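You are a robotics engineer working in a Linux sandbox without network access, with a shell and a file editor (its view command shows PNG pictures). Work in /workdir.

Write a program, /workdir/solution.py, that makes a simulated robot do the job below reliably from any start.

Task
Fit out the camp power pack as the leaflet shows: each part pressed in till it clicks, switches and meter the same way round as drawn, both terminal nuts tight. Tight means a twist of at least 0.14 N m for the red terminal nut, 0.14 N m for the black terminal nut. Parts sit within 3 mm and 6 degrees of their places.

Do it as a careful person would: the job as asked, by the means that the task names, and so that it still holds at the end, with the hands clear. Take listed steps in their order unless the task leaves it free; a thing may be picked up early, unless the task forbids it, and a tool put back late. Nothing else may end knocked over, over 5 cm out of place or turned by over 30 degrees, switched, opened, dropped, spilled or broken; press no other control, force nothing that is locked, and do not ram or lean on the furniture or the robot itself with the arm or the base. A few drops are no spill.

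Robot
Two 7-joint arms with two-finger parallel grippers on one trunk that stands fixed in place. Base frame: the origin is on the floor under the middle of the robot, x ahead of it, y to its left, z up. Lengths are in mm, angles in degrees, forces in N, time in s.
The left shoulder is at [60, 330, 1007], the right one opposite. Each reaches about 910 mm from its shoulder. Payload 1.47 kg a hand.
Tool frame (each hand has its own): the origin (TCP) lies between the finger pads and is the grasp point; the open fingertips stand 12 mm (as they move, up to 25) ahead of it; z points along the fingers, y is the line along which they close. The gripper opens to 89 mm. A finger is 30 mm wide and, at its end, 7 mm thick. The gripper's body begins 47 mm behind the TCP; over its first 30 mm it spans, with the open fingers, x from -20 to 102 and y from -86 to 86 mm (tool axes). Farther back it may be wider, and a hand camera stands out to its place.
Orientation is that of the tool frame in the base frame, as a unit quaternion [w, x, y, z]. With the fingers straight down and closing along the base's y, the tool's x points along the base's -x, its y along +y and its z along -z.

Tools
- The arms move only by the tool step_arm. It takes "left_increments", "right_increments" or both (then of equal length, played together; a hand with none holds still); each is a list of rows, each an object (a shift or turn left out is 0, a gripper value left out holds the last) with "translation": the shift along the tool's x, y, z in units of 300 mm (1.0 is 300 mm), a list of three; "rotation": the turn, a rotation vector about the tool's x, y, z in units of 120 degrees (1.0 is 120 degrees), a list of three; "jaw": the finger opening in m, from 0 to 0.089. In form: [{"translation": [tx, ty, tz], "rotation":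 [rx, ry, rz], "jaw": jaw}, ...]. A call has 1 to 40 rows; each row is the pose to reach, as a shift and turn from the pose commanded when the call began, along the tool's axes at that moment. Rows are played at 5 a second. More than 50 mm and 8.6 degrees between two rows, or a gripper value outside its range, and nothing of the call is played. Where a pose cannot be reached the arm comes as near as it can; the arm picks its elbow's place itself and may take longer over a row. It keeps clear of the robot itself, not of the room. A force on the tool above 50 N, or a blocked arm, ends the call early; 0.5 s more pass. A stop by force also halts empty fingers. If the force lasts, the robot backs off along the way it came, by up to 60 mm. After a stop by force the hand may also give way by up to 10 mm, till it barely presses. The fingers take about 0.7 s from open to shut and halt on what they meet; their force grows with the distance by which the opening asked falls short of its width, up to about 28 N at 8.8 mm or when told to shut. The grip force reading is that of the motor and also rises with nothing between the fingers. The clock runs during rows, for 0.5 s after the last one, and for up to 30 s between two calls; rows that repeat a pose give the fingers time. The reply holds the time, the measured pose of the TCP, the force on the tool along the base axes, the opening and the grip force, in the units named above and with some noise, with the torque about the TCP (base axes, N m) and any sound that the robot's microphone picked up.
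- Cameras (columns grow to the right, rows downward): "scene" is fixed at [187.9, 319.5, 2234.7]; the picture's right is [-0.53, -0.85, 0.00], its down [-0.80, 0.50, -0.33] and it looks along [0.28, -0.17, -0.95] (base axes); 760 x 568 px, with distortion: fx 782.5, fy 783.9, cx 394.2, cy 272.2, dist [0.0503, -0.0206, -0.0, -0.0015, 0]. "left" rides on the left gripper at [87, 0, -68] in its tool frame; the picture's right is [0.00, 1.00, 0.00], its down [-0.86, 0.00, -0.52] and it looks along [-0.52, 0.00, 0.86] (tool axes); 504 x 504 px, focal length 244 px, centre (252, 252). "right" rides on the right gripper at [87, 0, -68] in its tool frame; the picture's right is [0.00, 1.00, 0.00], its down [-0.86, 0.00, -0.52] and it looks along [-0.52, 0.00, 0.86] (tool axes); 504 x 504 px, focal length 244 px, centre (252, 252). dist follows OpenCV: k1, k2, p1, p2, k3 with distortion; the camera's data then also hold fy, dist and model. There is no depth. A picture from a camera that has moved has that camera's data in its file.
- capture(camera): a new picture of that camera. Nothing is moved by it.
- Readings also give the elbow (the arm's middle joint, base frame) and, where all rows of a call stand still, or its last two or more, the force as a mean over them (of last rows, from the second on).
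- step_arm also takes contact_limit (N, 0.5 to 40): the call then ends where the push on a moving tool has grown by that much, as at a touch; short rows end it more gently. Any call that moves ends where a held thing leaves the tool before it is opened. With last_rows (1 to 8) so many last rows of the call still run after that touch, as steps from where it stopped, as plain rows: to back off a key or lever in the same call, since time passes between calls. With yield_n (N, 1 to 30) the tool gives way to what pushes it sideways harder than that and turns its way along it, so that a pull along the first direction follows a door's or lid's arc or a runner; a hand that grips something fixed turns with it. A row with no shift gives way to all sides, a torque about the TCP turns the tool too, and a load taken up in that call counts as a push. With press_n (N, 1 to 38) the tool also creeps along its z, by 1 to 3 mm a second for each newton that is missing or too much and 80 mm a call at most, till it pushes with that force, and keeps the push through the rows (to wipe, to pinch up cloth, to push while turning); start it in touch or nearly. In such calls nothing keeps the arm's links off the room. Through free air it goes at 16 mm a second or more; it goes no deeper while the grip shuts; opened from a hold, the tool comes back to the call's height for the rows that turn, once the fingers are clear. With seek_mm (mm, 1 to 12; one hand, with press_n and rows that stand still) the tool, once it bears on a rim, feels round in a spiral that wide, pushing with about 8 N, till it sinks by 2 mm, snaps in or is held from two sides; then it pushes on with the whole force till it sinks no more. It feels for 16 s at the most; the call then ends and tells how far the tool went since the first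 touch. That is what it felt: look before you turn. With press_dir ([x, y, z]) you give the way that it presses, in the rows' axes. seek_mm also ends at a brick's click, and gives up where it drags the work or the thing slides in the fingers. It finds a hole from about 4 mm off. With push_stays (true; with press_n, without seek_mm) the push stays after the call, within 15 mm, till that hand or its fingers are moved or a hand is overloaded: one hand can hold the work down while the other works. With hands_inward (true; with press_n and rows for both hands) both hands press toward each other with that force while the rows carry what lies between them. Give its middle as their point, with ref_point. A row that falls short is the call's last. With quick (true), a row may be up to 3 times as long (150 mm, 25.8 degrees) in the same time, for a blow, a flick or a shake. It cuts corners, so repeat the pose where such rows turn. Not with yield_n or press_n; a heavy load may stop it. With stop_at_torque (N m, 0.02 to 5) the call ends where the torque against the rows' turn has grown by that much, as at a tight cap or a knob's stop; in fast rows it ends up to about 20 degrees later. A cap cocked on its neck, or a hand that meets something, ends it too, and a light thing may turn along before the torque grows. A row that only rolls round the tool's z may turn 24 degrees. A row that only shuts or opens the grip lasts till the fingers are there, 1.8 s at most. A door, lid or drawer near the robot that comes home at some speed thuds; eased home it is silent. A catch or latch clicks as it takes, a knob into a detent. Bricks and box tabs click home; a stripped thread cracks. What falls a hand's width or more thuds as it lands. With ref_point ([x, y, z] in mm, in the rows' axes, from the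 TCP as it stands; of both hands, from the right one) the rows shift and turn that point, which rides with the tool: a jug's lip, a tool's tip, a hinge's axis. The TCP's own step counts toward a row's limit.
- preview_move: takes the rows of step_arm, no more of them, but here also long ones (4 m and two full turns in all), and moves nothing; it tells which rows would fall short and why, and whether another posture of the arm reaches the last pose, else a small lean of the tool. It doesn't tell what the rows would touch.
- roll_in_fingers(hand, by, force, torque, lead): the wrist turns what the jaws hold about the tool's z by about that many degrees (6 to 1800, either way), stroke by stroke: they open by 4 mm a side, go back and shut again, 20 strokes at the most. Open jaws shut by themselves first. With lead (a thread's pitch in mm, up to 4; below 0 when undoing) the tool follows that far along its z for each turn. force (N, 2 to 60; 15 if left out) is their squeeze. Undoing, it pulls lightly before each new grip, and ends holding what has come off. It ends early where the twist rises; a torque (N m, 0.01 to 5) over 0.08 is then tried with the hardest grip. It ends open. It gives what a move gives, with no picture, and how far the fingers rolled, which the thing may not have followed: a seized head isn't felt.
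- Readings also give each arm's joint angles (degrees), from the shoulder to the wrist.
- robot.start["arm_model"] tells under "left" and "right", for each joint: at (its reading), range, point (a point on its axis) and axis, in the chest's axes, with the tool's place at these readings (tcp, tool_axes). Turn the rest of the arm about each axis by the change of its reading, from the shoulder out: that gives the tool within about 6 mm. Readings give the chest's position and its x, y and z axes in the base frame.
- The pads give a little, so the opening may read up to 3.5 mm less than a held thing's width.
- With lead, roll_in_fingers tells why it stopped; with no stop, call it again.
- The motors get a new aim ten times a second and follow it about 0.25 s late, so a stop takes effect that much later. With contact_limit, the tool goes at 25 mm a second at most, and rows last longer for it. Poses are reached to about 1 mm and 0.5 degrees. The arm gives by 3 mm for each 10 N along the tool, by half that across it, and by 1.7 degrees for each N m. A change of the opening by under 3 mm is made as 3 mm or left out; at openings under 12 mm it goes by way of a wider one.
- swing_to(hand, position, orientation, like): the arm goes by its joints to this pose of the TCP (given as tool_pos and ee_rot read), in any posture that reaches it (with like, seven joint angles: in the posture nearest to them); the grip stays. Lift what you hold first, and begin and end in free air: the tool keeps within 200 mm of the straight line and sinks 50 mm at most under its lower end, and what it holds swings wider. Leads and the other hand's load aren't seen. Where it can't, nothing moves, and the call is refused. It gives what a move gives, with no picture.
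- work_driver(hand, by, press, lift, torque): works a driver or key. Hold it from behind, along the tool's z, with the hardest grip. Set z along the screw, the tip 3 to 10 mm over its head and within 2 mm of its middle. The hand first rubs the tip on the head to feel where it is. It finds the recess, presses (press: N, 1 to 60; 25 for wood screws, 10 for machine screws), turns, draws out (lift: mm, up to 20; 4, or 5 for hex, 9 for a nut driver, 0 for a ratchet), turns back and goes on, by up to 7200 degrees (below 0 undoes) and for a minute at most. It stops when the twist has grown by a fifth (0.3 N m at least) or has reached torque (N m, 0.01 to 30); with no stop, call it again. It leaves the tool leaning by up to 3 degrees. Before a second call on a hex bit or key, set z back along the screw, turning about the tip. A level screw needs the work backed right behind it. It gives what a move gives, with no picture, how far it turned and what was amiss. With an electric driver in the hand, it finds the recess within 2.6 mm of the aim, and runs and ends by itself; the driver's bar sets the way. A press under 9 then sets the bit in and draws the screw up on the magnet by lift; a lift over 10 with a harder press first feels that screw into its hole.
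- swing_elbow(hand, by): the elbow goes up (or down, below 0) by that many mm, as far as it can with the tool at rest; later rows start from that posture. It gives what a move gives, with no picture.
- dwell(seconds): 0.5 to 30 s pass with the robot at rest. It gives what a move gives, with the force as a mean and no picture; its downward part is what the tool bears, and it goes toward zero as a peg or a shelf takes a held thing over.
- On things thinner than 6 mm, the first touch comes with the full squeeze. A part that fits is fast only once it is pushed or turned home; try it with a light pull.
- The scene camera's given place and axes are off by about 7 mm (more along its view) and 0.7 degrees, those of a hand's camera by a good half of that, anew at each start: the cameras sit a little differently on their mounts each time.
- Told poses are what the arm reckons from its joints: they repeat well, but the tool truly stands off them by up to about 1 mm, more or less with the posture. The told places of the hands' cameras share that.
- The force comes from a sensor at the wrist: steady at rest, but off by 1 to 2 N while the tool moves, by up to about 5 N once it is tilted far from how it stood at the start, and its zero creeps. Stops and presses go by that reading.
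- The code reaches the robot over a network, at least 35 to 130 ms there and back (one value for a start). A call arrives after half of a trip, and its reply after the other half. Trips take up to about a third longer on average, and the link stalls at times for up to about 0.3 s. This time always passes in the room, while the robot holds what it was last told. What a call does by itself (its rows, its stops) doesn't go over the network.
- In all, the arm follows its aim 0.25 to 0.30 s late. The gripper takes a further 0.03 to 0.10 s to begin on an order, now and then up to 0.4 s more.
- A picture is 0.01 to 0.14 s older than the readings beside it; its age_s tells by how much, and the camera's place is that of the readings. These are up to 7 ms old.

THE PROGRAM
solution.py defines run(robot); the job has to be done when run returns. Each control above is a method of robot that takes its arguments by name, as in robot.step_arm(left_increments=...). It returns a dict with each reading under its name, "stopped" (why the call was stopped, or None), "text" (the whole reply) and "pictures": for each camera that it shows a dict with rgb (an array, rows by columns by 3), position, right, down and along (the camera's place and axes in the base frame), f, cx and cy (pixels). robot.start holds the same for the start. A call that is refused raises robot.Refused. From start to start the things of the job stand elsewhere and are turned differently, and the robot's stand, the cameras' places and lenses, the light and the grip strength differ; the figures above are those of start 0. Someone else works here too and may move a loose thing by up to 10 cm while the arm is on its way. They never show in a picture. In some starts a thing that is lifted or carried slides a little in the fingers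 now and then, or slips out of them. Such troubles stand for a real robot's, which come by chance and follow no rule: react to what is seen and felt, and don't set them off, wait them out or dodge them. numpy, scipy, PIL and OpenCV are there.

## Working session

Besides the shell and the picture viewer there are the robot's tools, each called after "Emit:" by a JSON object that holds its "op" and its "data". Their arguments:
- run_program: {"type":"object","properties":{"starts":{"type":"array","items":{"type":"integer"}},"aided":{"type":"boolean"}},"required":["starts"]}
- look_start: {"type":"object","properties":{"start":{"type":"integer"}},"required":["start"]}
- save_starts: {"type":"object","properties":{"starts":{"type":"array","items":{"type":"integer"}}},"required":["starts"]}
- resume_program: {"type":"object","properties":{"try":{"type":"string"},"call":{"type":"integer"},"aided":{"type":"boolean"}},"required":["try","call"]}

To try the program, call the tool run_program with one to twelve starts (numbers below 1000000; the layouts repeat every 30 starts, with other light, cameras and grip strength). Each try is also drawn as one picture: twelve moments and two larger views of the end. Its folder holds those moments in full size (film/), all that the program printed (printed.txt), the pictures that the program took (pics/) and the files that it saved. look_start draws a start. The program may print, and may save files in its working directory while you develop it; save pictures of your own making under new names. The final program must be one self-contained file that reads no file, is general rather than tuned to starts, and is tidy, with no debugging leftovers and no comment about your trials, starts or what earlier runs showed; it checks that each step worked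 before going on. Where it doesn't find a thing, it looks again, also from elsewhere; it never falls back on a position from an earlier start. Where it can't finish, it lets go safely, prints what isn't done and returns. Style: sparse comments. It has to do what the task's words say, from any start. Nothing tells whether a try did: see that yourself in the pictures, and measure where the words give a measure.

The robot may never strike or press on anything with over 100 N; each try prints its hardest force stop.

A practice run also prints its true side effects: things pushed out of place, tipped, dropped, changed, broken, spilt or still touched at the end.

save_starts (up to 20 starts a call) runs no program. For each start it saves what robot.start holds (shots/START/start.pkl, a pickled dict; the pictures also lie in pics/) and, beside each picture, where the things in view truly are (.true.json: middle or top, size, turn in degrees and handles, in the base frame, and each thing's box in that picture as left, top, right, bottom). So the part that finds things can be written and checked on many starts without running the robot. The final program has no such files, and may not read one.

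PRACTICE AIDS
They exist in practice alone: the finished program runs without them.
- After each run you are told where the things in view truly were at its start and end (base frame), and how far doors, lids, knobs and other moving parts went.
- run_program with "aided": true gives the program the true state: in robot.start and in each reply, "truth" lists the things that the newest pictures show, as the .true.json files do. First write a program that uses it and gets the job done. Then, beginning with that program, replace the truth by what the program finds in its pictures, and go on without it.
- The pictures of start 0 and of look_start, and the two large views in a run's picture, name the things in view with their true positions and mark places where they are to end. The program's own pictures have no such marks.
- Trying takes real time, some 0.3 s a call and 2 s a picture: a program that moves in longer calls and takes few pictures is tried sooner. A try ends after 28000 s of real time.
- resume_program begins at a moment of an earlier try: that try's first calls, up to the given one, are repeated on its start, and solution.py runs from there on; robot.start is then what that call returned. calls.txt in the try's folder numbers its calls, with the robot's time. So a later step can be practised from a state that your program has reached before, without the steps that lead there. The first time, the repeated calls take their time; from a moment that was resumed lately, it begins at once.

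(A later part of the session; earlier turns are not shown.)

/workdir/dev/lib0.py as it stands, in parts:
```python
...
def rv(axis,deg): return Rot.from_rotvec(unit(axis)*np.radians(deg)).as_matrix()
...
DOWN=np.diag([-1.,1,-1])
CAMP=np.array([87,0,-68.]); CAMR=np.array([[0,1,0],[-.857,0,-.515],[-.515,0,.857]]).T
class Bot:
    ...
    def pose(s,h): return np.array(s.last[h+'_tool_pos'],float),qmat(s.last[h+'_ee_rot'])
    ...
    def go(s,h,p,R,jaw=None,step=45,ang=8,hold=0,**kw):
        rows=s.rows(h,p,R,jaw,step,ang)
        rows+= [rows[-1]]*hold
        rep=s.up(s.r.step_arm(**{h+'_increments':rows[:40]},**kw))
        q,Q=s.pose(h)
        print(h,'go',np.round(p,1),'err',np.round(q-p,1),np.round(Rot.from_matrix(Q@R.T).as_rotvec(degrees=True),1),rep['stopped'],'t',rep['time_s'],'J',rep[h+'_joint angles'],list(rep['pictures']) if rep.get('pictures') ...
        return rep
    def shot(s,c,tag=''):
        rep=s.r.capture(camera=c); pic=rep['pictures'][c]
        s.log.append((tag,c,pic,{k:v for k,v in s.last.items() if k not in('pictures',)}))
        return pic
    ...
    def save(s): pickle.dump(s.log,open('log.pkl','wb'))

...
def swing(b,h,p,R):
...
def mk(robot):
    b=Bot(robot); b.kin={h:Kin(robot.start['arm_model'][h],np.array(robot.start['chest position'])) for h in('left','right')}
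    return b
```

```bash
cd /workdir; head -42 runs/005_start1/printed.txt | cut -c1-400; cat > dev/sheet.py <<'E'
import pickle,cv2,numpy as np,sys
def sheet(ims,cols,out):
    h,w=ims[0].shape[:2]; ims=list(ims)
    while len(ims)%cols: ims.append(np.zeros_like(ims[0]))
    cv2.imwrite(out,np.vstack([np.hstack(ims[i:i+cols]) for i in range(0,len(ims),cols)])[...,::-1])
def up(im,k): return cv2.resize(np.ascontiguousarray(im),None,fx=k,fy=k,interpolation=cv2.INTER_CUBIC)
def load(run): return pickle.load(open(f'/workdir/runs/{run}/log.pkl','rb'))
E
cd dev; python3 -c "
from sheet import *
L=load('005_start1')
l=[up(p['rgb'][::-1,::-1][150:380,130:380],2.6) for t,c,p,_ in L if t=='leaf']
sheet([l[i] for i in (0,5,6,11,1,4,7,10,2,3,8,9)],3,'/tmp/a.png')
g=[p['rgb'][::-1,::-1] for t,c,p,_ in L if t=='grip']
sheet(g[0::2]+[g[1]],4,'/tmp/b.png')
"
```

```text
left hand would fall short: row 2 (row 2: the arm is stretched; short by 210.0 mm and 0.0 degrees; no clear posture reaches the last pose from here) dict_keys(['stopped', 'text', 'left hand would fall short', 'truth', 'pictures'])
every row is in reach dict_keys(['stopped', 'text', 'every row is in reach', 'truth', 'pictures'])
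every row is in reach dict_keys(['stopped', 'text', 'every row is in reach', 'truth', 'pictures'])
right go [ 400 -450 1050] err [-0.7 -0.7  0.2] [ 0.1 -0.1  0.1] None t 1.9 J [61.4, -53.3, -52.7, 122.6, -39.7, 94.8, -160.9] None
tip clearance 9.59090189851187 [806.19966179 149.28125541 944.89577333]
left go [802.5 148.9 969.6] err [-47.   -1.7  12.1] [-0.2  1.2 -1. ] None t 5.1 J [19.3, 63.1, -21.4, 20.0, 17.1, 91.0, -163.0] None
tip clearance 9.590901898511893 [754.57966179 144.06125541 879.64577333]
left go [750.9 143.7 904.4] err [ 1.2  0.6 -0.6] [-0.   0.   0.3] None t 7.2 J [25.3, 50.7, -17.9, 56.3, 11.6, 66.8, -162.9] None
tip clearance 9.590901898511895 [702.95966179 138.84125541 814.39577333]
left go [699.3 138.5 839.1] err [-0.4 -1.   0.3] [ 0.  -0.3 -0.3] None t 8.3 J [30.7, 41.5, -17.4, 83.2, 10.4, 48.9, -162.3] None
tip clearance 9.590901898511838 [713.75966179  36.12125541 814.39577333]
left go [710.1  35.7 839.1] err [ 0.8  1.3 -1.3] [ 0.   0.2 -0.1] None t 10.3 J [35.1, 53.5, -16.9, 62.1, 10.6, 58.8, -153.4] None
tip clearance 9.590901898511836 [765.37966179  41.34125541 879.64577333]
left go [761.7  41.  904.4] err [-15.   -1.7 -17. ] [-0.  -0.1  0.3] None t 12.4 J [27.1, 70.3, -14.2, 22.3, 9.2, 80.5, -151.5] None
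tip clearance 9.590901898511898 [816.99966179  46.56125541 944.89577333]
left go [813.3  46.2 969.6] err [-66.5  -6.7 -81. ] [-0.  -0.1  0.3] None t 13.2 J [27.1, 70.2, -14.2, 22.4, 9.2, 80.5, -151.5] None
left go [ 500  200 1000] err [ 1.5  1.4 -1.2] [ 0.2 -0.2 -0.1] None t 16.4 J [24.3, -3.1, -7.7, 115.1, -0.7, 67.8, -163.3] None
left go [ 400  450 1050] err [-1.  -1.1  0.1] [-0.2  0.1  0. ] None t 19.2 J [40.6, -36.6, -45.0, 124.6, -24.9, 83.9, -175.2] None
tip clearance 9.590901898511927 [827.79966179 -56.15874459 944.89577333]
right go [824.1 -56.5 969.6] err [-82.8 -77.9  14.2] [-0.1  1.3 -1.3] None t 22.5 J [174.8, -67.8, -95.1, 38.3, -75.5, 97.9, -151.0] None
tip clearance 9.590901898511865 [776.17966179 -61.37874459 879.64577333]
right go [772.5 -61.8 904.4] err [-28.7 -64.9  70.4] [ 0.   1.  -1.2] None t 23.3 J [175.7, -68.7, -95.6, 38.1, -76.0, 96.8, -150.7] None
tip clearance 9.590901898511873 [724.55966179 -66.59874459 814.39577333]
right go [720.9 -67.  839.1] err [-0.9  1.3 -0. ] [ 0.1 -0.1 -0. ] None t 25.0 J [168.2, -79.4, -95.4, 61.5, -84.0, 84.0, -136.5] None
tip clearance 9.590901898511824 [ 735.35966179 -169.31874459  814.39577333]
right go [ 731.7 -169.7  839.1] err [-0.3 -1.4 -0.6] [ 0.1  0.1 -0. ] None t 26.3 J [153.9, -78.6, -94.7, 70.3, -82.7, 82.7, -142.0] None
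tip clearance 9.590901898511808 [ 786.97966179 -164.09874459  879.64577333]
right go [ 783.3 -164.5  904.4] err [-0.7  1.2  0.5] [ 0.1 -0.1  0.1] None t 27.6 J [175.2, -76.2, -95.6, 33.6, -80.9, 90.4, -157.3] None
tip clearance 9.590901898511785 [ 838.59966179 -158.87874459  944.89577333]
right go [ 834.9 -159.3  969.6] err [-52.6  -4.7 -65. ] [ 0.1 -0.2  0.1] None t 28.4 J [174.9, -76.2, -95.6, 34.2, -80.9, 90.3, -157.1] None
right go [ 500 -200 1000] err [0.2 0.4 0.4] [-0.1 -0.2 -0.2] None t 30.6 J [125.4, -70.2, -65.9, 109.3, -62.7, 104.5, -117.3] None
right go [ 400 -450 1050] err [2.1 0.9 0.6] [-0.1  0.3  0.3] None t 33.4 J [90.2, -83.1, -46.7, 117.7, -59.4, 123.5, -140.3] None
left swing [ 420  120 1000] err [ 0.2 -0.1  0. ] [ 0.1  0.2 -0.1] None t 39.0 J [29.0, -11.0, 1.1, 123.3, 0.3, 68.0, 29.9] want [ 29. -11.   1. 123.   0.  68.  30.]
left swing [ 420  120 1000] err [ 0.2 -0.2  0. ] [ 0.1  0.2 -0.1] None t 39.9 J [29.1, -11.0, 1.1, 123.2, 0.3, 68.0, 29.9] want [ 29. -11.   1. 123.   0.  68.  30.]
left go [ 420  120 1000] err [ 0.1 -0.2  0. ] [ 0.1 -0.3 -0.1] None t 41.4 J [29.1, -11.4, 1.2, 123.7, 0.0, 67.5, 30.2] None
right swing [ 420.    33.1 1069.5] err [-0.5  0.2  0.5] [ 0.1  0.  -0.2] None t 47.4 J [50.1, -13.2, -18.7, 130.8, 67.6, 48.1, 78.4] want [ 50. -13. -19. 131.  67.  48.  78.]
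right go [ 420.  -106.9 1189.5] err [1.5 0.4 0.1] [-0.   0.  -0.1] None t 49.8 J [38.8, -26.5, -26.4, 122.6, 48.5, 71.5, 91.2] None
right go [ 420.  -176.9 1139.5] err [ 0.   0.1 -0.6] [-0.  -0.   0.1] None t 51.0 J [34.6, -28.0, -33.8, 128.4, 45.3, 76.2, 81.7] None
left swing [ 420  120 1000] err [-0.1  0.5  0.7] [ 0.1 -0.1 -0.1] None t 53.5 J [31.8, -11.4, -1.4, 123.5, -0.4, 67.8, -59.6] want [ 32. -11.  -2. 123.  -0.  68. -59.]
left go [ 420  120 1000] err [ 0.  -0.5 -0.1] [ 0.1 -0.1  0. ] None t 55.1 J [31.8, -11.2, -1.3, 123.5, -0.4, 67.7, -59.3] None
right go [ 420.    33.1 1069.5] err [-0.2 -1.2  0.4] [-0.1  0.   0.1] None t 57.4 J [48.4, -13.1, -17.4, 130.7, 67.6, 48.8, 78.2] None
right go [ 420.  -106.9 1189.5] err [-0.8 -0.9 -0.7] [-0.1  0.   0. ] None t 59.1 J [39.2, -27.1, -26.6, 123.1, 48.0, 71.3, 91.4] None
```

View /tmp/a.png

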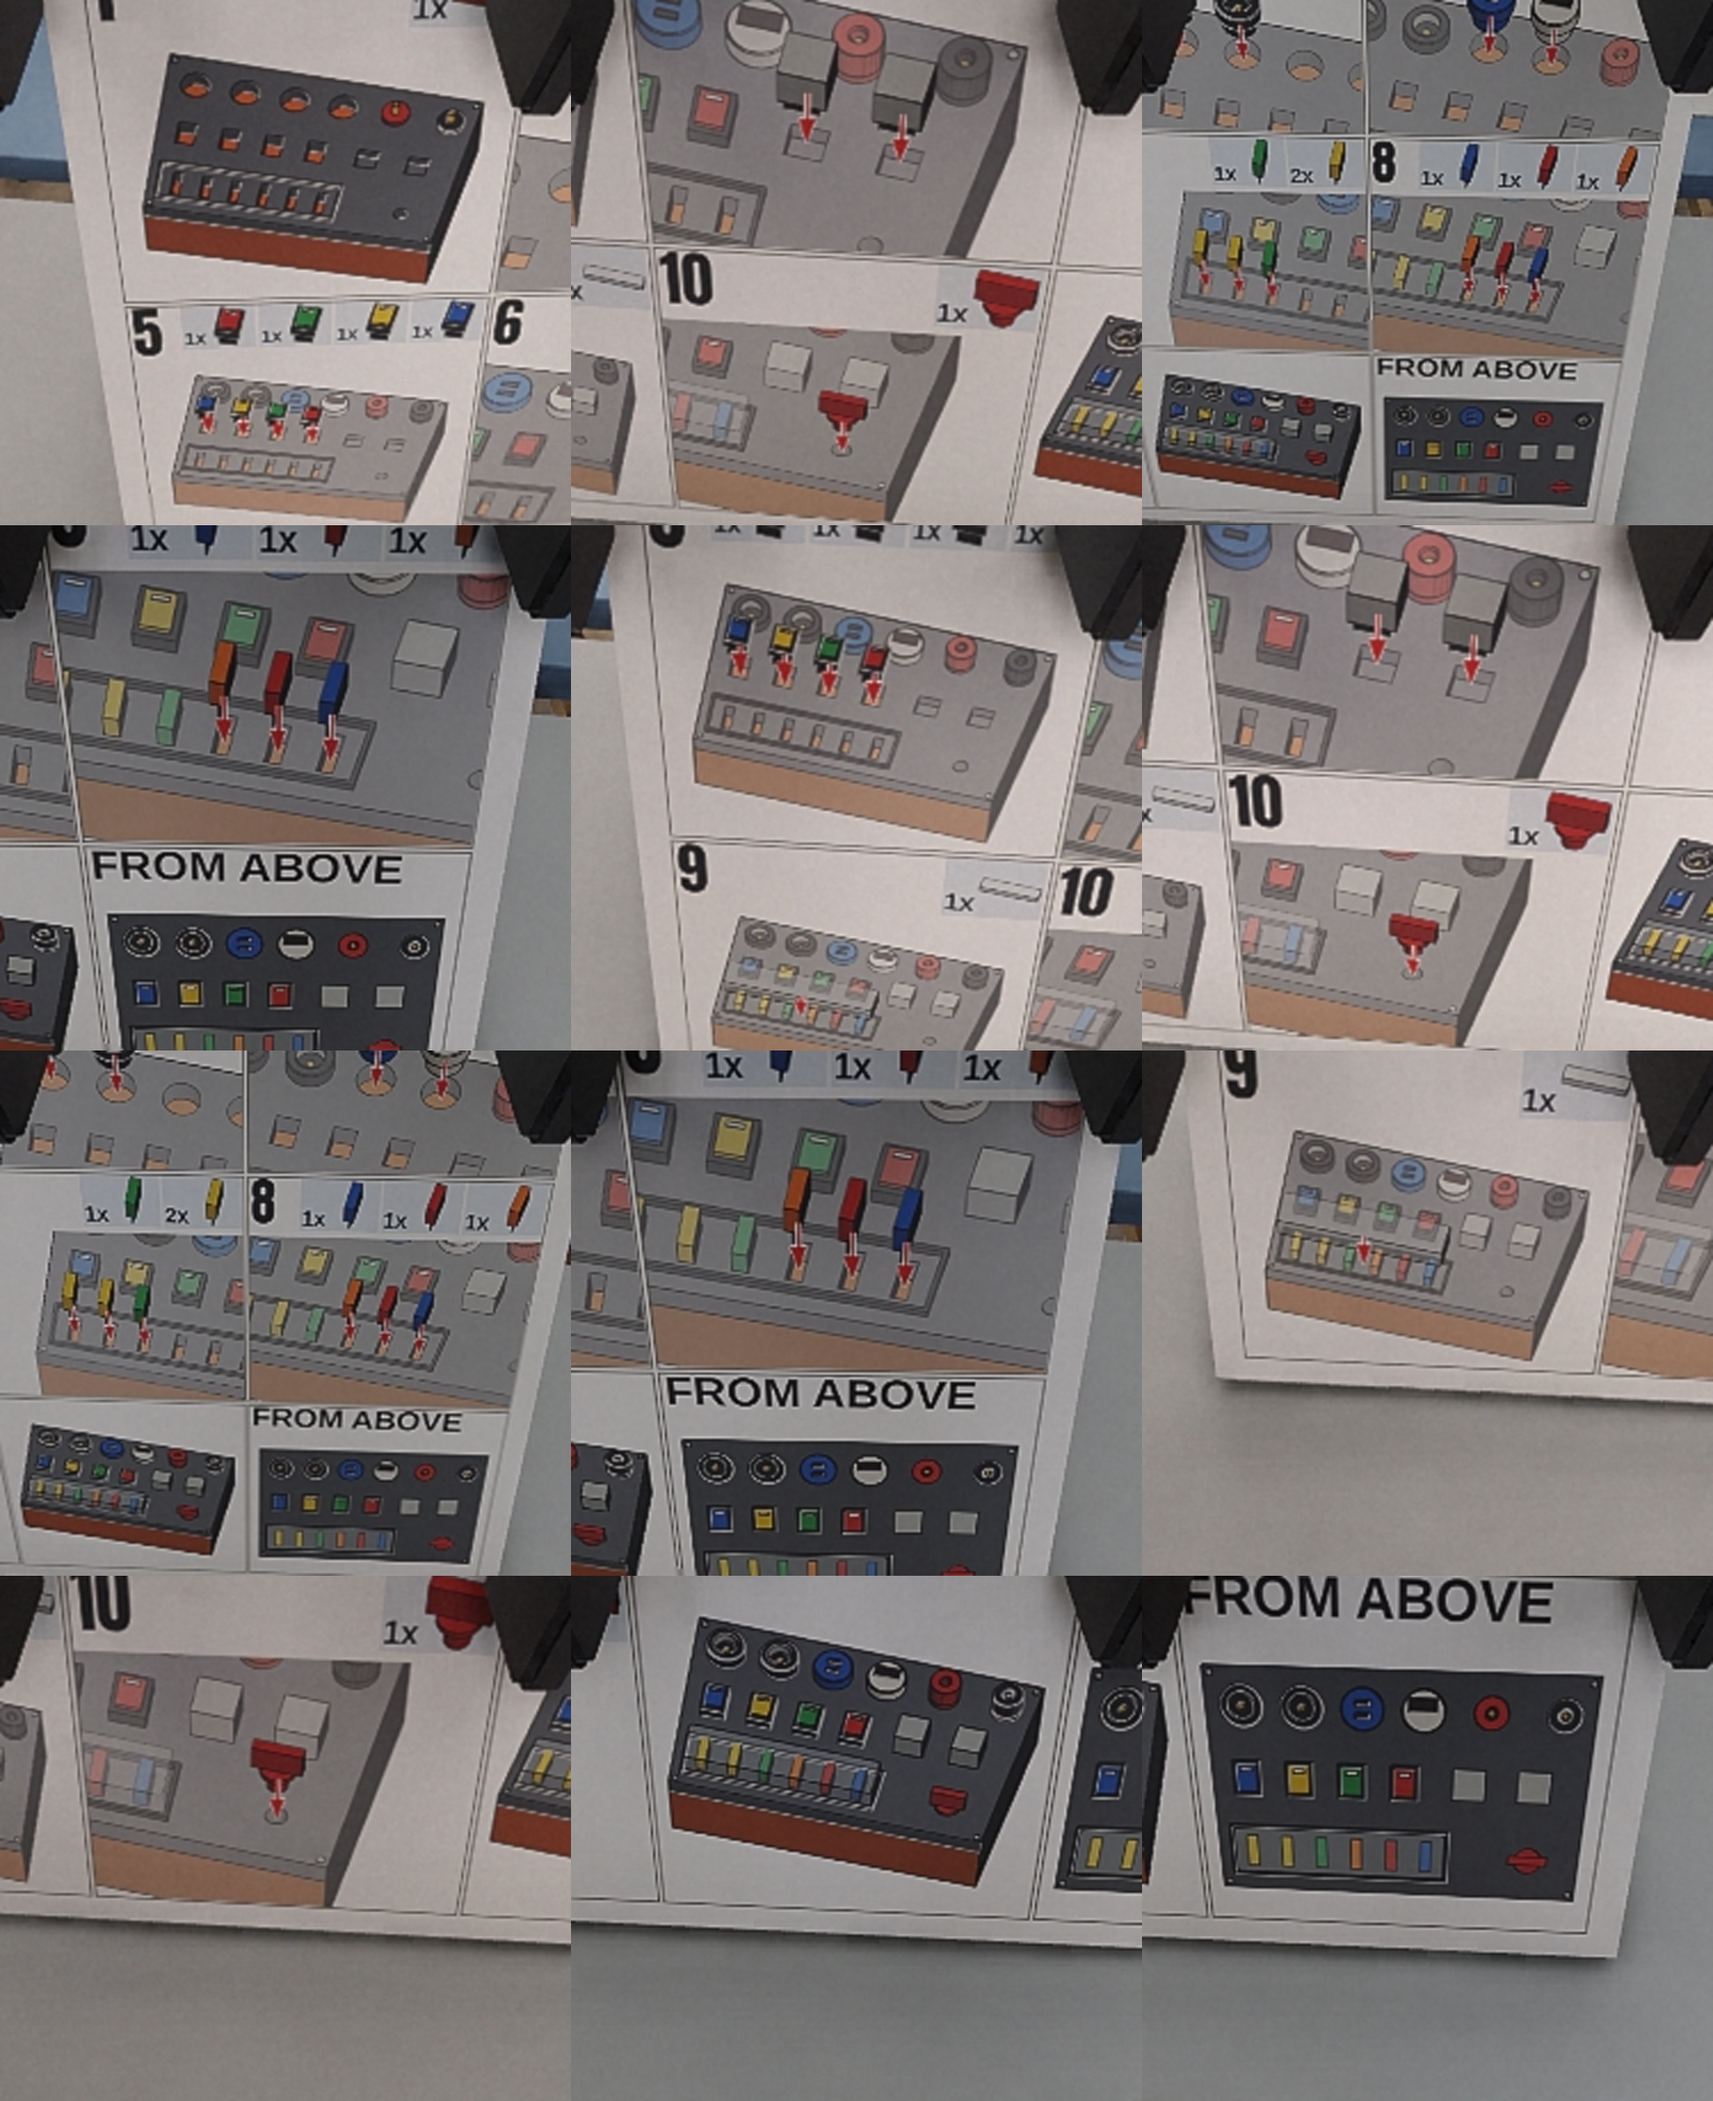

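View /tmp/b.png

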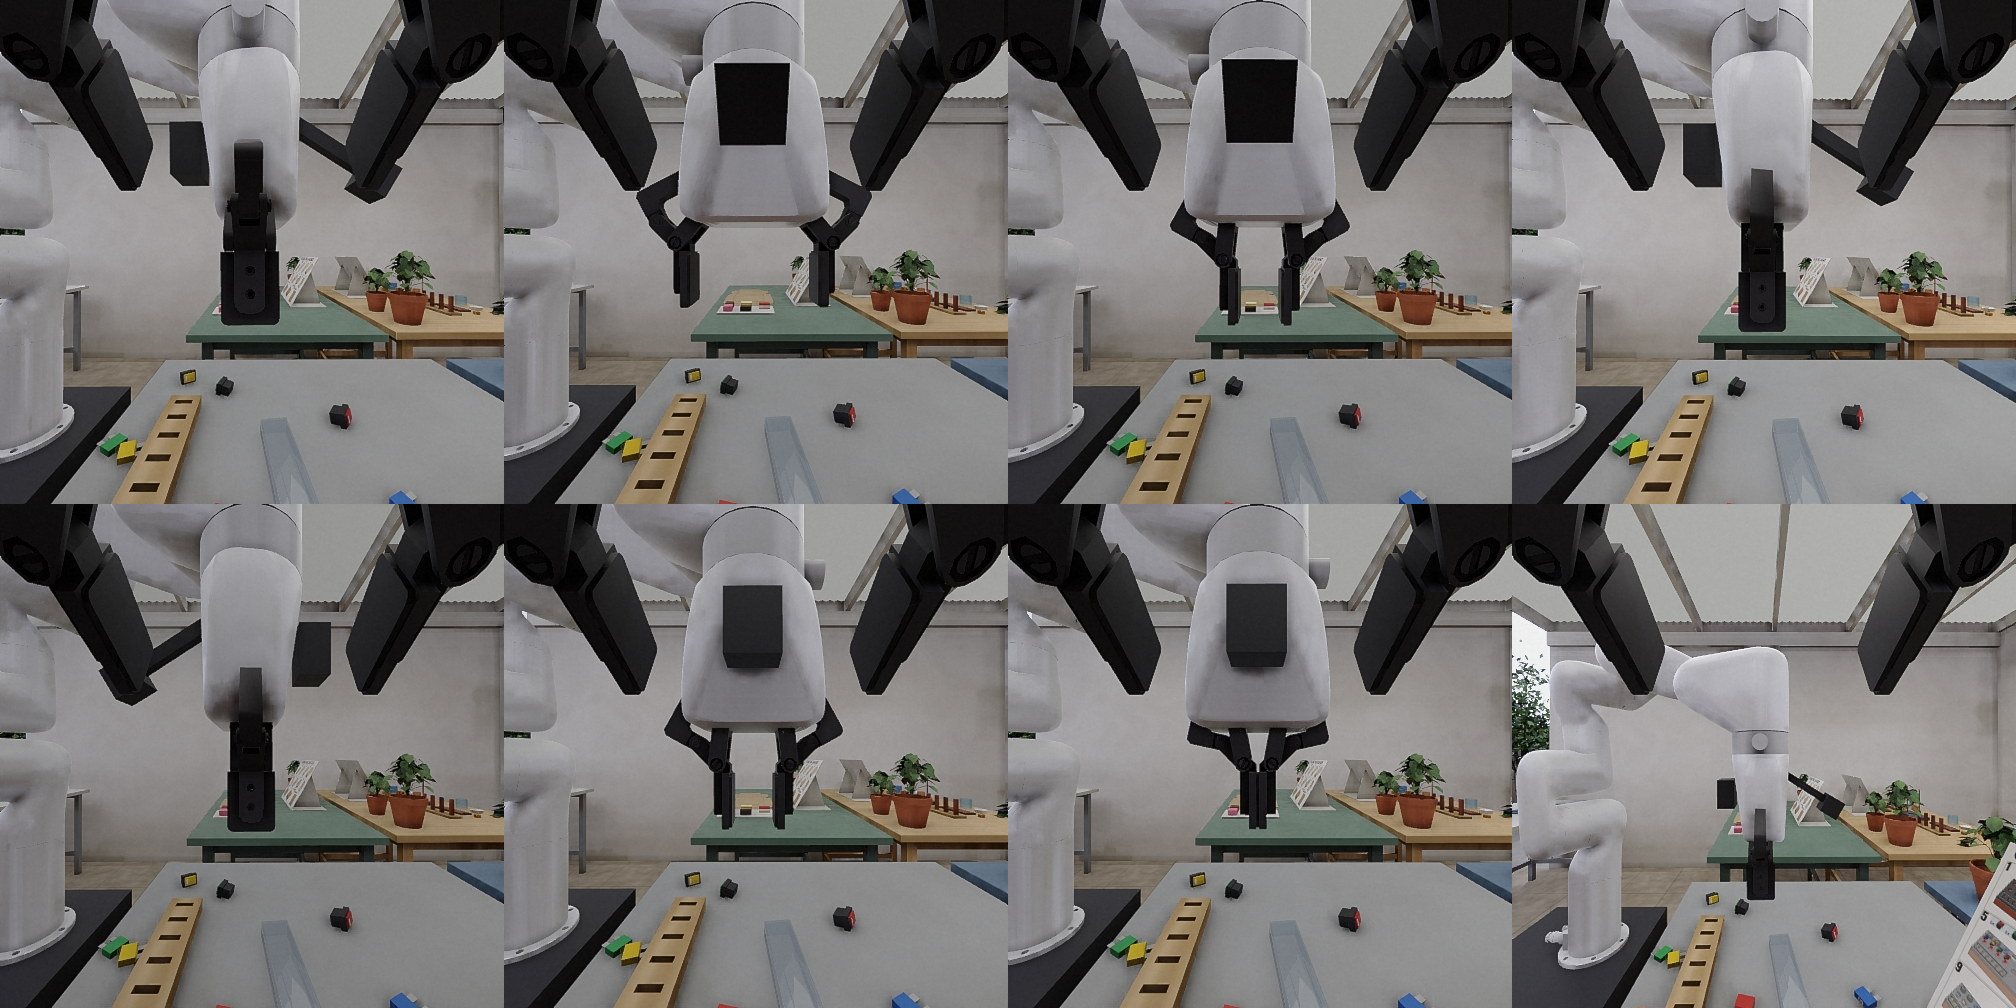

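```bash
cd /workdir; cat > dev/ex3.py <<'E'
Z=lambda a: rv((0,0,1),a)
def toolR(az,tilt):
    # az: direction (deg) toward which the camera side points; tilt>0: camera side up
    return Z(az+180)@DOWN@rv((0,1,0),-tilt)
def view(b,h,t,az,tilt,height,tag,off=0):
    R=toolR(az,tilt); al=R@rv((0,1,0),off)@CAMR[:,2]
    c=np.asarray(t,float)-al*(height/-al[2]); p=c-R@CAMP
    low=min((p+R@np.array(v))[2] for v in([15,0,14],[-15,0,14],[102,0,-62],[117,0,-92],[-62,0,-75]))
    if low<t[2]+15: p=p-al*(t[2]+15-low)/-al[2]
    a,Q=b.pose(h)
    b.go(h,a+[0,0,max(0,900-a[2])],Q)
    if swing(b,h,p+[0,0,60],R):
        b.go(h,p,R); b.shot(h,tag)
def run(robot):
    b=mk(robot)
    print(toolR(0,30))
    swing(b,'right',[400,-450,1050],toolR(0,0))
    for h in('left','right'):
        s=1 if h=='left' else -1
        for t,az,tilt,H in [((405,-50,800),0,25,250),((405,-50,800),90*s,25,250),((405,-50,800),-90*s,25,250),((405,30,800),0,0,150),((405,-130,800),0,0,150),((460,30,800),0,30,140),((460,-130,800),0,30,140),((350,30,800),0,30,140),((350,-130,800),0,30,140),((470,-150,800),180-30*s,-20,80)]:
            view(b,h,t,az,tilt,H,'pack')
        swing(b,h,[400,450*s,1050],toolR(0,0))
    for tag,h,t,azs in [('fuse','left',(391,191,744),(-10,80)),('switch','left',(366,443,751),(-107,-17,73,163)),('switch2','left',(573,352,751),(-124,56,146)),('cover','left',(458,236,745),(0,90)),('rack','left',(296,280,760),(0,90)),
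        ('relay','right',(401,-317,754),(-94,-4,86)),('lighter','right',(283,-355,754),(0,)),('usb','right',(582,-478,754),(0,)),('meter','right',(250,-26,754),(-90,)),('key','right',(505,-558,750),(0,90,-90)),('block','right',(464,-446,760),(0,)),('nut','right',(240,-443,750),(0,))]:
        view(b,h,t,azs[0],25,135,tag)
        for az in azs: view(b,h,t,az,-25,60,tag)
        if tag=='rack': swing(b,h,[400,450,1050],toolR(0,0))
    b.save()
E
cat dev/lib0.py dev/ex3.py > solution.py; python3 - <<'E'
exec(open('/workdir/solution.py').read())
print(toolR(0,30).round(2))
E
```

```text
[[ 0.87 -0.   -0.5 ]
 [-0.   -1.    0.  ]
 [-0.5   0.   -0.87]]
```

```bash
cd /workdir; sed -i 's/DOWN@rv((0,1,0),-tilt)/DOWN@rv((0,1,0),tilt)/' dev/ex3.py; cat dev/lib0.py dev/ex3.py > solution.py
```

```text
(no output)
```

Emit:
{"op": "run_program", "data": {"starts": [1], "aided": true}}

```text
start 1: the program ran to its end; ended at 282 s after 219 calls; force stops 3, the hardest at 82 N; side effects: none; picture: runs/006_start1/film.png
truly, at the start (base frame, mm): yellow blade fuse middle [552.0, 67.0, 744.0], turned 102.0 degrees; yellow blade fuse middle [250.0, 288.0, 744.0], turned 18.0 degrees; green blade fuse middle [212.0, 303.0, 744.0], turned 151.0 degrees; orange blade fuse middle [224.0, 174.0, 744.0], turned 174.0 degrees; red blade fuse middle [391.0, 191.0, 744.0], turned -102.0 degrees; blue blade fuse middle [599.0, 209.0, 744.0], turned 25.0 degrees; blue switch module middle [595.0, 132.0, 751.0], turned 161.0 degrees; yellow switch module middle [278.0, 487.0, 751.0], turned 122.0 degrees; green switch module middle [366.0, 443.0, 751.0], turned -17.0 degrees; red switch module middle [573.0, 352.0, 751.0], turned 146.0 degrees; lighter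 outlet middle [283.0, -355.0, 754.0], turned 106.0 degrees; lighter outlet middle [243.0, -285.0, 754.0], turned -127.0 degrees; usb outlet middle [582.0, -478.0, 754.0], turned 68.0 degrees; volt meter middle [250.0, -26.0, 754.0], turned -122.0 degrees; grey relay middle [401.0, -317.0, 754.0], turned -4.0 degrees; grey relay middle [299.0, -527.0, 754.0], turned -116.0 degrees
truly, at the end (base frame, mm): yellow blade fuse middle [552.0, 67.0, 744.0], turned 102.0 degrees; yellow blade fuse middle [250.0, 288.0, 744.0], turned 18.0 degrees; green blade fuse middle [212.0, 303.0, 744.0], turned 151.0 degrees; orange blade fuse middle [224.0, 174.0, 744.0], turned 174.0 degrees; red blade fuse middle [391.0, 191.0, 744.0], turned -102.0 degrees; blue blade fuse middle [599.0, 209.0, 744.0], turned 25.0 degrees; blue switch module middle [595.0, 132.0, 751.0], turned 161.0 degrees; yellow switch module middle [278.0, 487.0, 751.0], turned 122.0 degrees; green switch module middle [366.0, 443.0, 751.0], turned -17.0 degrees; red switch module middle [573.0, 352.0, 751.0], turned 146.0 degrees; lighter outlet middle [283.0, -355.0, 754.0], turned 106.0 degrees; lighter outlet middle [243.0, -285.0, 754.0], turned -127.0 degrees; usb outlet middle [582.0, -478.0, 754.0], turned 68.0 degrees; volt meter middle [250.0, -26.0, 754.0], turned -122.0 degrees; grey relay middle [476.0, -354.0, 754.0], turned 6.0 degrees; grey relay middle [299.0, -527.0, 754.0], turned -116.0 degrees
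5.1] err [-0.5 -0.8  1.3] [-0.1  0.3 -0.1] None t 256.8 J [-19.3, 34.1, -5.2, 99.7, -7.7, 69.6, -20.0] None
right go [ 485.9 -558.8  900. ] err [ 0.2 -0.2 -0.1] [ 0.  -0.1  0.1] None t 258.0 J [-18.7, 25.0, -5.7, 94.0, -7.9, 84.3, -22.0] None
right swing [ 505.  -576.6  845.1] err [0.  0.6 0.6] [-0.1  0.   0.1] None t 260.1 J [-9.0, 13.1, -13.7, 126.5, -35.4, 36.2, -84.2] want [ -9.  13. -14. 126. -35.  36. -84.]
right go [ 505.  -576.6  785.1] err [ 0.3 -0.1 -0. ] [ 0.  -0.  -0.1] None t 261.2 J [-8.9, 21.4, -15.1, 126.7, -39.5, 28.4, -78.1] None
right go [ 505.3 -576.7  900. ] err [-0.7 -0.8 -0.3] [0. 0. 0.] None t 262.4 J [-9.6, 7.1, -12.3, 124.3, -32.1, 43.8, -89.1] None
right swing [ 505.  -539.4  845.1] err [ 0.5 -0.1  0.5] [0.1 0.1 0. ] None t 265.9 J [-42.6, 23.2, 9.7, 107.7, 18.8, 64.8, 46.4] want [-43.  23.  10. 108.  19.  65.  46.]
right go [ 505.  -539.4  785.1] err [-0.1  0.7 -0.1] [0.1 0.1 0.1] None t 267.0 J [-41.7, 29.4, 9.2, 109.5, 19.4, 57.2, 43.9] None
right go [ 504.9 -538.7  900. ] err [-0.6 -0.3 -0.5] [-0.3 -0.1 -0.2] None t 268.2 J [-41.7, 18.4, 8.4, 105.3, 18.9, 71.6, 48.1] None
right swing [ 428.1 -446.   856.6] err [ 0.  -0.3 -0.2] [0.  0.2 0.4] None t 270.5 J [4.7, -16.9, -24.9, 163.5, 10.7, 8.8, -31.2] want [  5. -17. -25. 164.  11.   8. -31.]
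right go [ 428.1 -446.   796.6] err [0.4 0.1 0.5] [ 0.1 -0.3 -0.3] None t 272.4 J [69.3, -11.3, -84.6, 163.1, 31.3, -7.5, -49.2] None
right go [ 428.5 -445.9  900. ] err [-0.4  0.7 -0.4] [0. 0. 0.] None t 274.0 J [-7.2, -24.4, -13.0, 161.6, 9.6, 18.6, -28.3] None
right swing [ 445.4 -446.   855.1] err [ 0.1  0.8 -0.2] [ 0.2 -0.2  0.2] None t 275.9 J [-11.8, 14.6, -1.8, 116.5, -5.4, 73.2, -11.1] want [-12.  15.  -2. 116.  -6.  73. -11.]
right go [ 445.4 -446.   795.1] err [-0.3 -0.6  0.3] [ 0.1  0.1 -0.5] None t 276.9 J [-11.9, 21.0, -2.1, 118.6, -5.4, 65.0, -10.2] None
right go [ 445.1 -446.6  900. ] err [-0.3  0.1  0.3] [-0.1  0.   0.1] None t 278.2 J [-11.5, 11.0, -2.2, 113.3, -5.2, 80.2, -11.4] None
no ik right [ 204.08564365 -443.          846.60328171]
right go [ 444.8 -446.5  900.3] err [ 0.1  0.  -0.4] [0. 0. 0.] None t 279.1 J [-11.5, 11.1, -2.2, 113.2, -5.2, 80.2, -11.4] None
right swing [ 221.4 -443.   845.1] err [-0.7  0.1 -0. ] [ 0.2 -0.   0.1] None t 280.8 J [-26.9, -24.4, 2.7, 161.0, -9.7, 66.5, -19.1] want [-28. -24.   4. 161.  -9.  66. -19.]
right go [ 221.4 -443.   785.1] err [0.2 0.5 0.3] [-0.2  0.1  0. ] None t 282.0 J [-27.7, -12.4, 2.9, 164.0, -12.6, 51.9, -15.1] None
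```

```bash
cd /workdir; grep -v " None t" runs/006_start1/printed.txt | cut -c1-300; grep -B3 -n -i "force" runs/006_start1/printed.txt | cut -c1-250 | head -30; cd dev; python3 -c "
from sheet import *
L=load('006_start1')
print([(i,t) for i,(t,c,p,_) in enumerate(L)])
seen={}
for tag,c,pic,last in L:
    for t in last['truth']: seen[(t['name'],tuple(t.get('centre',[])))]=t
for t in seen.values():
    if not any(k in t['name'] for k in('blade','switch','outlet','meter')): print(t)
g=[p['rgb'][::-1,::-1] for t,c,p,_ in L if t=='pack']
sheet(g[:12],4,'/tmp/b.png')
"
```

```text
[[ 8.66025404e-01 -1.22464680e-16  5.00000000e-01]
 [-1.06057524e-16 -1.00000000e+00 -6.12323400e-17]
 [ 5.00000000e-01  0.00000000e+00 -8.66025404e-01]]
right go [ 311.1 -130.   837.6] err [0.1 0.9 5.1] [-0.2 -0.1 -0.1] stopped in row 2 (right hand): the force on the tool passed its limit at 63 N (the readings are from after the stop); the commanded pose is now the measured one t 96.6 J [13.5, -32.0, 39.0, 174.0, -16.9, 12.9, 67.3] None
no ik left [260.08564365 280.         856.60328171]
no ik right [ 247.08564365 -355.          850.60328171]
right go [250.    9.9 790.6] err [ 7.7  3.6 34.9] [ 1.  -3.9 -1.9] stopped in row 2 (right hand): the force on the tool passed its limit at 82 N (the readings are from after the stop); the commanded pose is now the measured one t 239.9 J [71.1, 14.1, -4.9, 123.2, -12.1, 64.4, 166.2] None
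right go [250.   -7.4 789.1] err [ 7.1  4.6 39.1] [ 1.6 -1.6 -1.2] stopped in row 2 (right hand): the force on the tool passed its limit at 66 N (the readings are from after the stop); the commanded pose is now the measured one t 244.1 J [96.5, -11.6, -35.6, 161.4, 48.6, 5.9, 103.3] None
no ik right [ 204.08564365 -443.          846.60328171]
59-right go [311.1  30.  837.6] err [0.2 0.9 4.8] [-0.2 -0.4 -0.2] None t 92.6 J [49.7, 1.6, 13.5, 142.2, -54.5, 34.3, 108.8] None
60-right go [311.3  30.9 900. ] err [ 0.2 -1.8 -5.7] [0.1 0.2 0.3] None t 93.7 J [50.1, -6.5, 14.0, 142.0, -43.4, 38.6, 97.3] None
61-right swing [ 311.1 -130.   897.6] err [ 0.5 -0.9  0.5] [0.1 0.1 0. ] None t 95.4 J [26.3, -42.3, 25.9, 171.2, -10.6, 28.0, 57.6] want [ 26. -42.  26. 171. -11.  28.  58.]
62:right go [ 311.1 -130.   837.6] err [0.1 0.9 5.1] [-0.2 -0.1 -0.1] stopped in row 2 (right hand): the force on the tool passed its limit at 63 N (the readings are from after the stop); the commanded pose is now the measured one t 96.6 J [13.5, -32
--
143-right go [ 563.4 -478.   789.1] err [ 0.2  0.3 -0.6] [ 0.  -0.   0.1] None t 233.3 J [-11.9, 42.4, -2.5, 84.7, -4.4, 77.3, -12.4] None
144-right go [ 563.6 -477.7  900. ] err [-0.3 -0.6  0.2] [ 0.  -0.   0.1] None t 234.5 J [-11.6, 34.7, -2.8, 78.4, -4.5, 91.1, -13.6] None
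145-right swing [250.    9.9 850.6] err [ 0.2  0.3 -0.2] [0.  0.1 0.2] None t 238.7 J [67.3, 11.9, -1.1, 121.4, -10.3, 70.2, 161.5] want [ 72.  12.  -6. 122.  -9.  70. 161.]
146:right go [250.    9.9 790.6] err [ 7.7  3.6 34.9] [ 1.  -3.9 -1.9] stopped in row 2 (right hand): the force on the tool passed its limit at 82 N (the readings are from after the stop); the commanded pose is now the measured one t 239.9 J [71.1, 1
147-right go [257.7  13.5 900. ] err [ 1.8 -1.2  0.2] [0.1 1.  0.2] None t 240.9 J [70.4, 7.2, -4.3, 118.6, -11.2, 75.9, 163.1] None
148-right swing [250.   -7.4 849.1] err [ 0.6 -0.   0.3] [-0.1 -0.1 -0.1] None t 243.0 J [80.8, -17.1, -24.0, 162.8, 28.9, 13.5, 119.5] want [ 82. -17. -26. 163.  28.  13. 120.]
149:right go [250.   -7.4 789.1] err [ 7.1  4.6 39.1] [ 1.6 -1.6 -1.2] stopped in row 2 (right hand): the force on the tool passed its limit at 66 N (the readings are from after the stop); the commanded pose is now the measured one t 244.1 J [96.5, -
[(0, 'pack'), (1, 'pack'), (2, 'pack'), (3, 'pack'), (4, 'pack'), (5, 'pack'), (6, 'pack'), (7, 'pack'), (8, 'pack'), (9, 'pack'), (10, 'pack'), (11, 'pack'), (12, 'pack'), (13, 'pack'), (14, 'pack'), (15, 'pack'), (16, 'pack'), (17, 'pack'), (18, 'pack'), (19, 'pack'), (20, 'fuse'), (21, 'fuse'), (22, 'fuse'), (23, 'switch'), (24, 'switch'), (25, 'switch'), (26, 'switch'), (27, 'switch'), (28, 'switch2'), (29, 'switch2'), (30, 'switch2'), (31, 'switch2'), (32, 'cover'), (33, 'cover'), (34, 'cover'), (35, 'rack'), (36, 'rack'), (37, 'relay'), (38, 'relay'), (39, 'relay'), (40, 'relay'), (41, 'lighter'), (42, 'usb'), (43, 'usb'), (44, 'meter'), (45, 'meter'), (46, 'key'), (47, 'key'), (48, 'key'), (49, 'key'), (50, 'block'), (51, 'block'), (52, 'nut')]
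{'name': 'grey relay', 'centre': [401.0, -317.0, 754.0], 'size': [28.0, 28.0, 37.0], 'yaw': -4.0, 'tilt': 90, 'foot_top_z': [740.0, 768.0]}
{'name': 'grey relay', 'centre': [299.0, -527.0, 754.0], 'size': [28.0, 28.0, 37.0], 'yaw': -116.0, 'tilt': 90, 'foot_top_z': [740.0, 768.0]}
{'name': 'grey relay', 'centre': [452.0, -343.0, 754.0], 'size': [28.0, 28.0, 37.0], 'yaw': 31.0, 'tilt': 90, 'foot_top_z': [740.0, 768.0]}
{'name': 'grey relay', 'centre': [476.0, -354.0, 754.0], 'size': [28.0, 28.0, 37.0], 'yaw': 6.0, 'tilt': 90, 'foot_top_z': [740.0, 768.0]}
```

View /tmp/b.png

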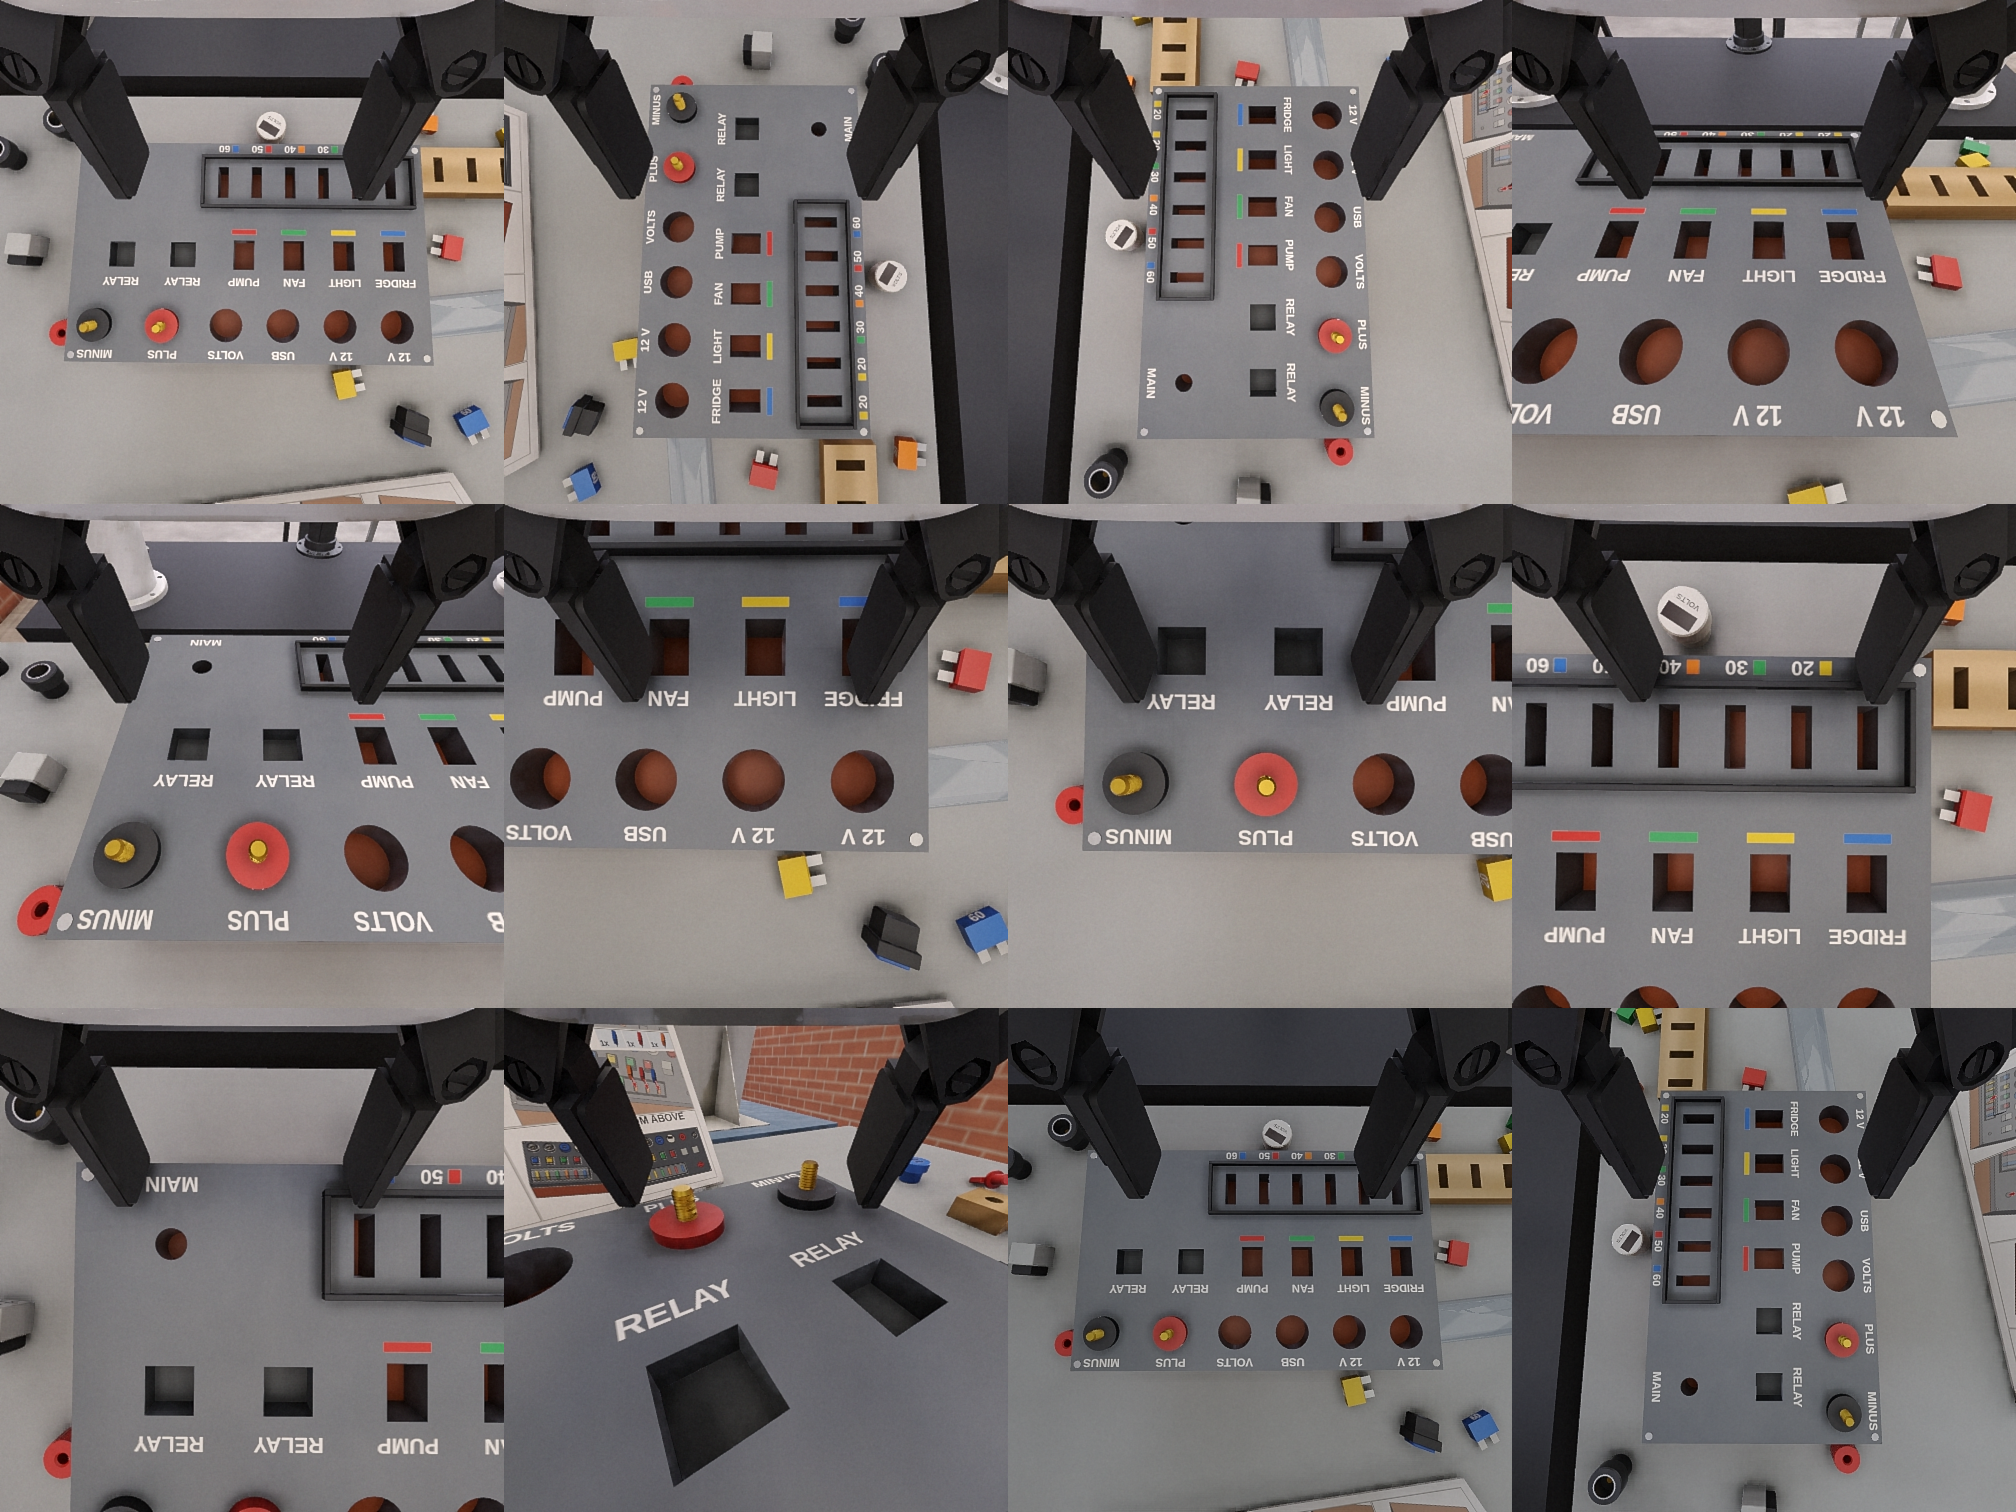

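```bash
cd /workdir/dev; python3 -c "
from sheet import *
L=load('006_start1')
g=[up(p['rgb'][::-1,::-1][192:312,192:312],3.3) for t,c,p,_ in L[20:32]]+[up(p['rgb'][::-1,::-1][192:312,192:312],3.3) for t,c,p,_ in L[37:44]]+[up(p['rgb'][::-1,::-1][192:312,192:312],3.3) for t,c,p,_ in L[46:53]]
sheet(g[:25],5,'/tmp/a.png')
g=[p['rgb'][::-1,::-1] for t,c,p,_ in L[32:37]+L[50:53]]
sheet(g,4,'/tmp/b.png')
"
```

```text
(no output)
```

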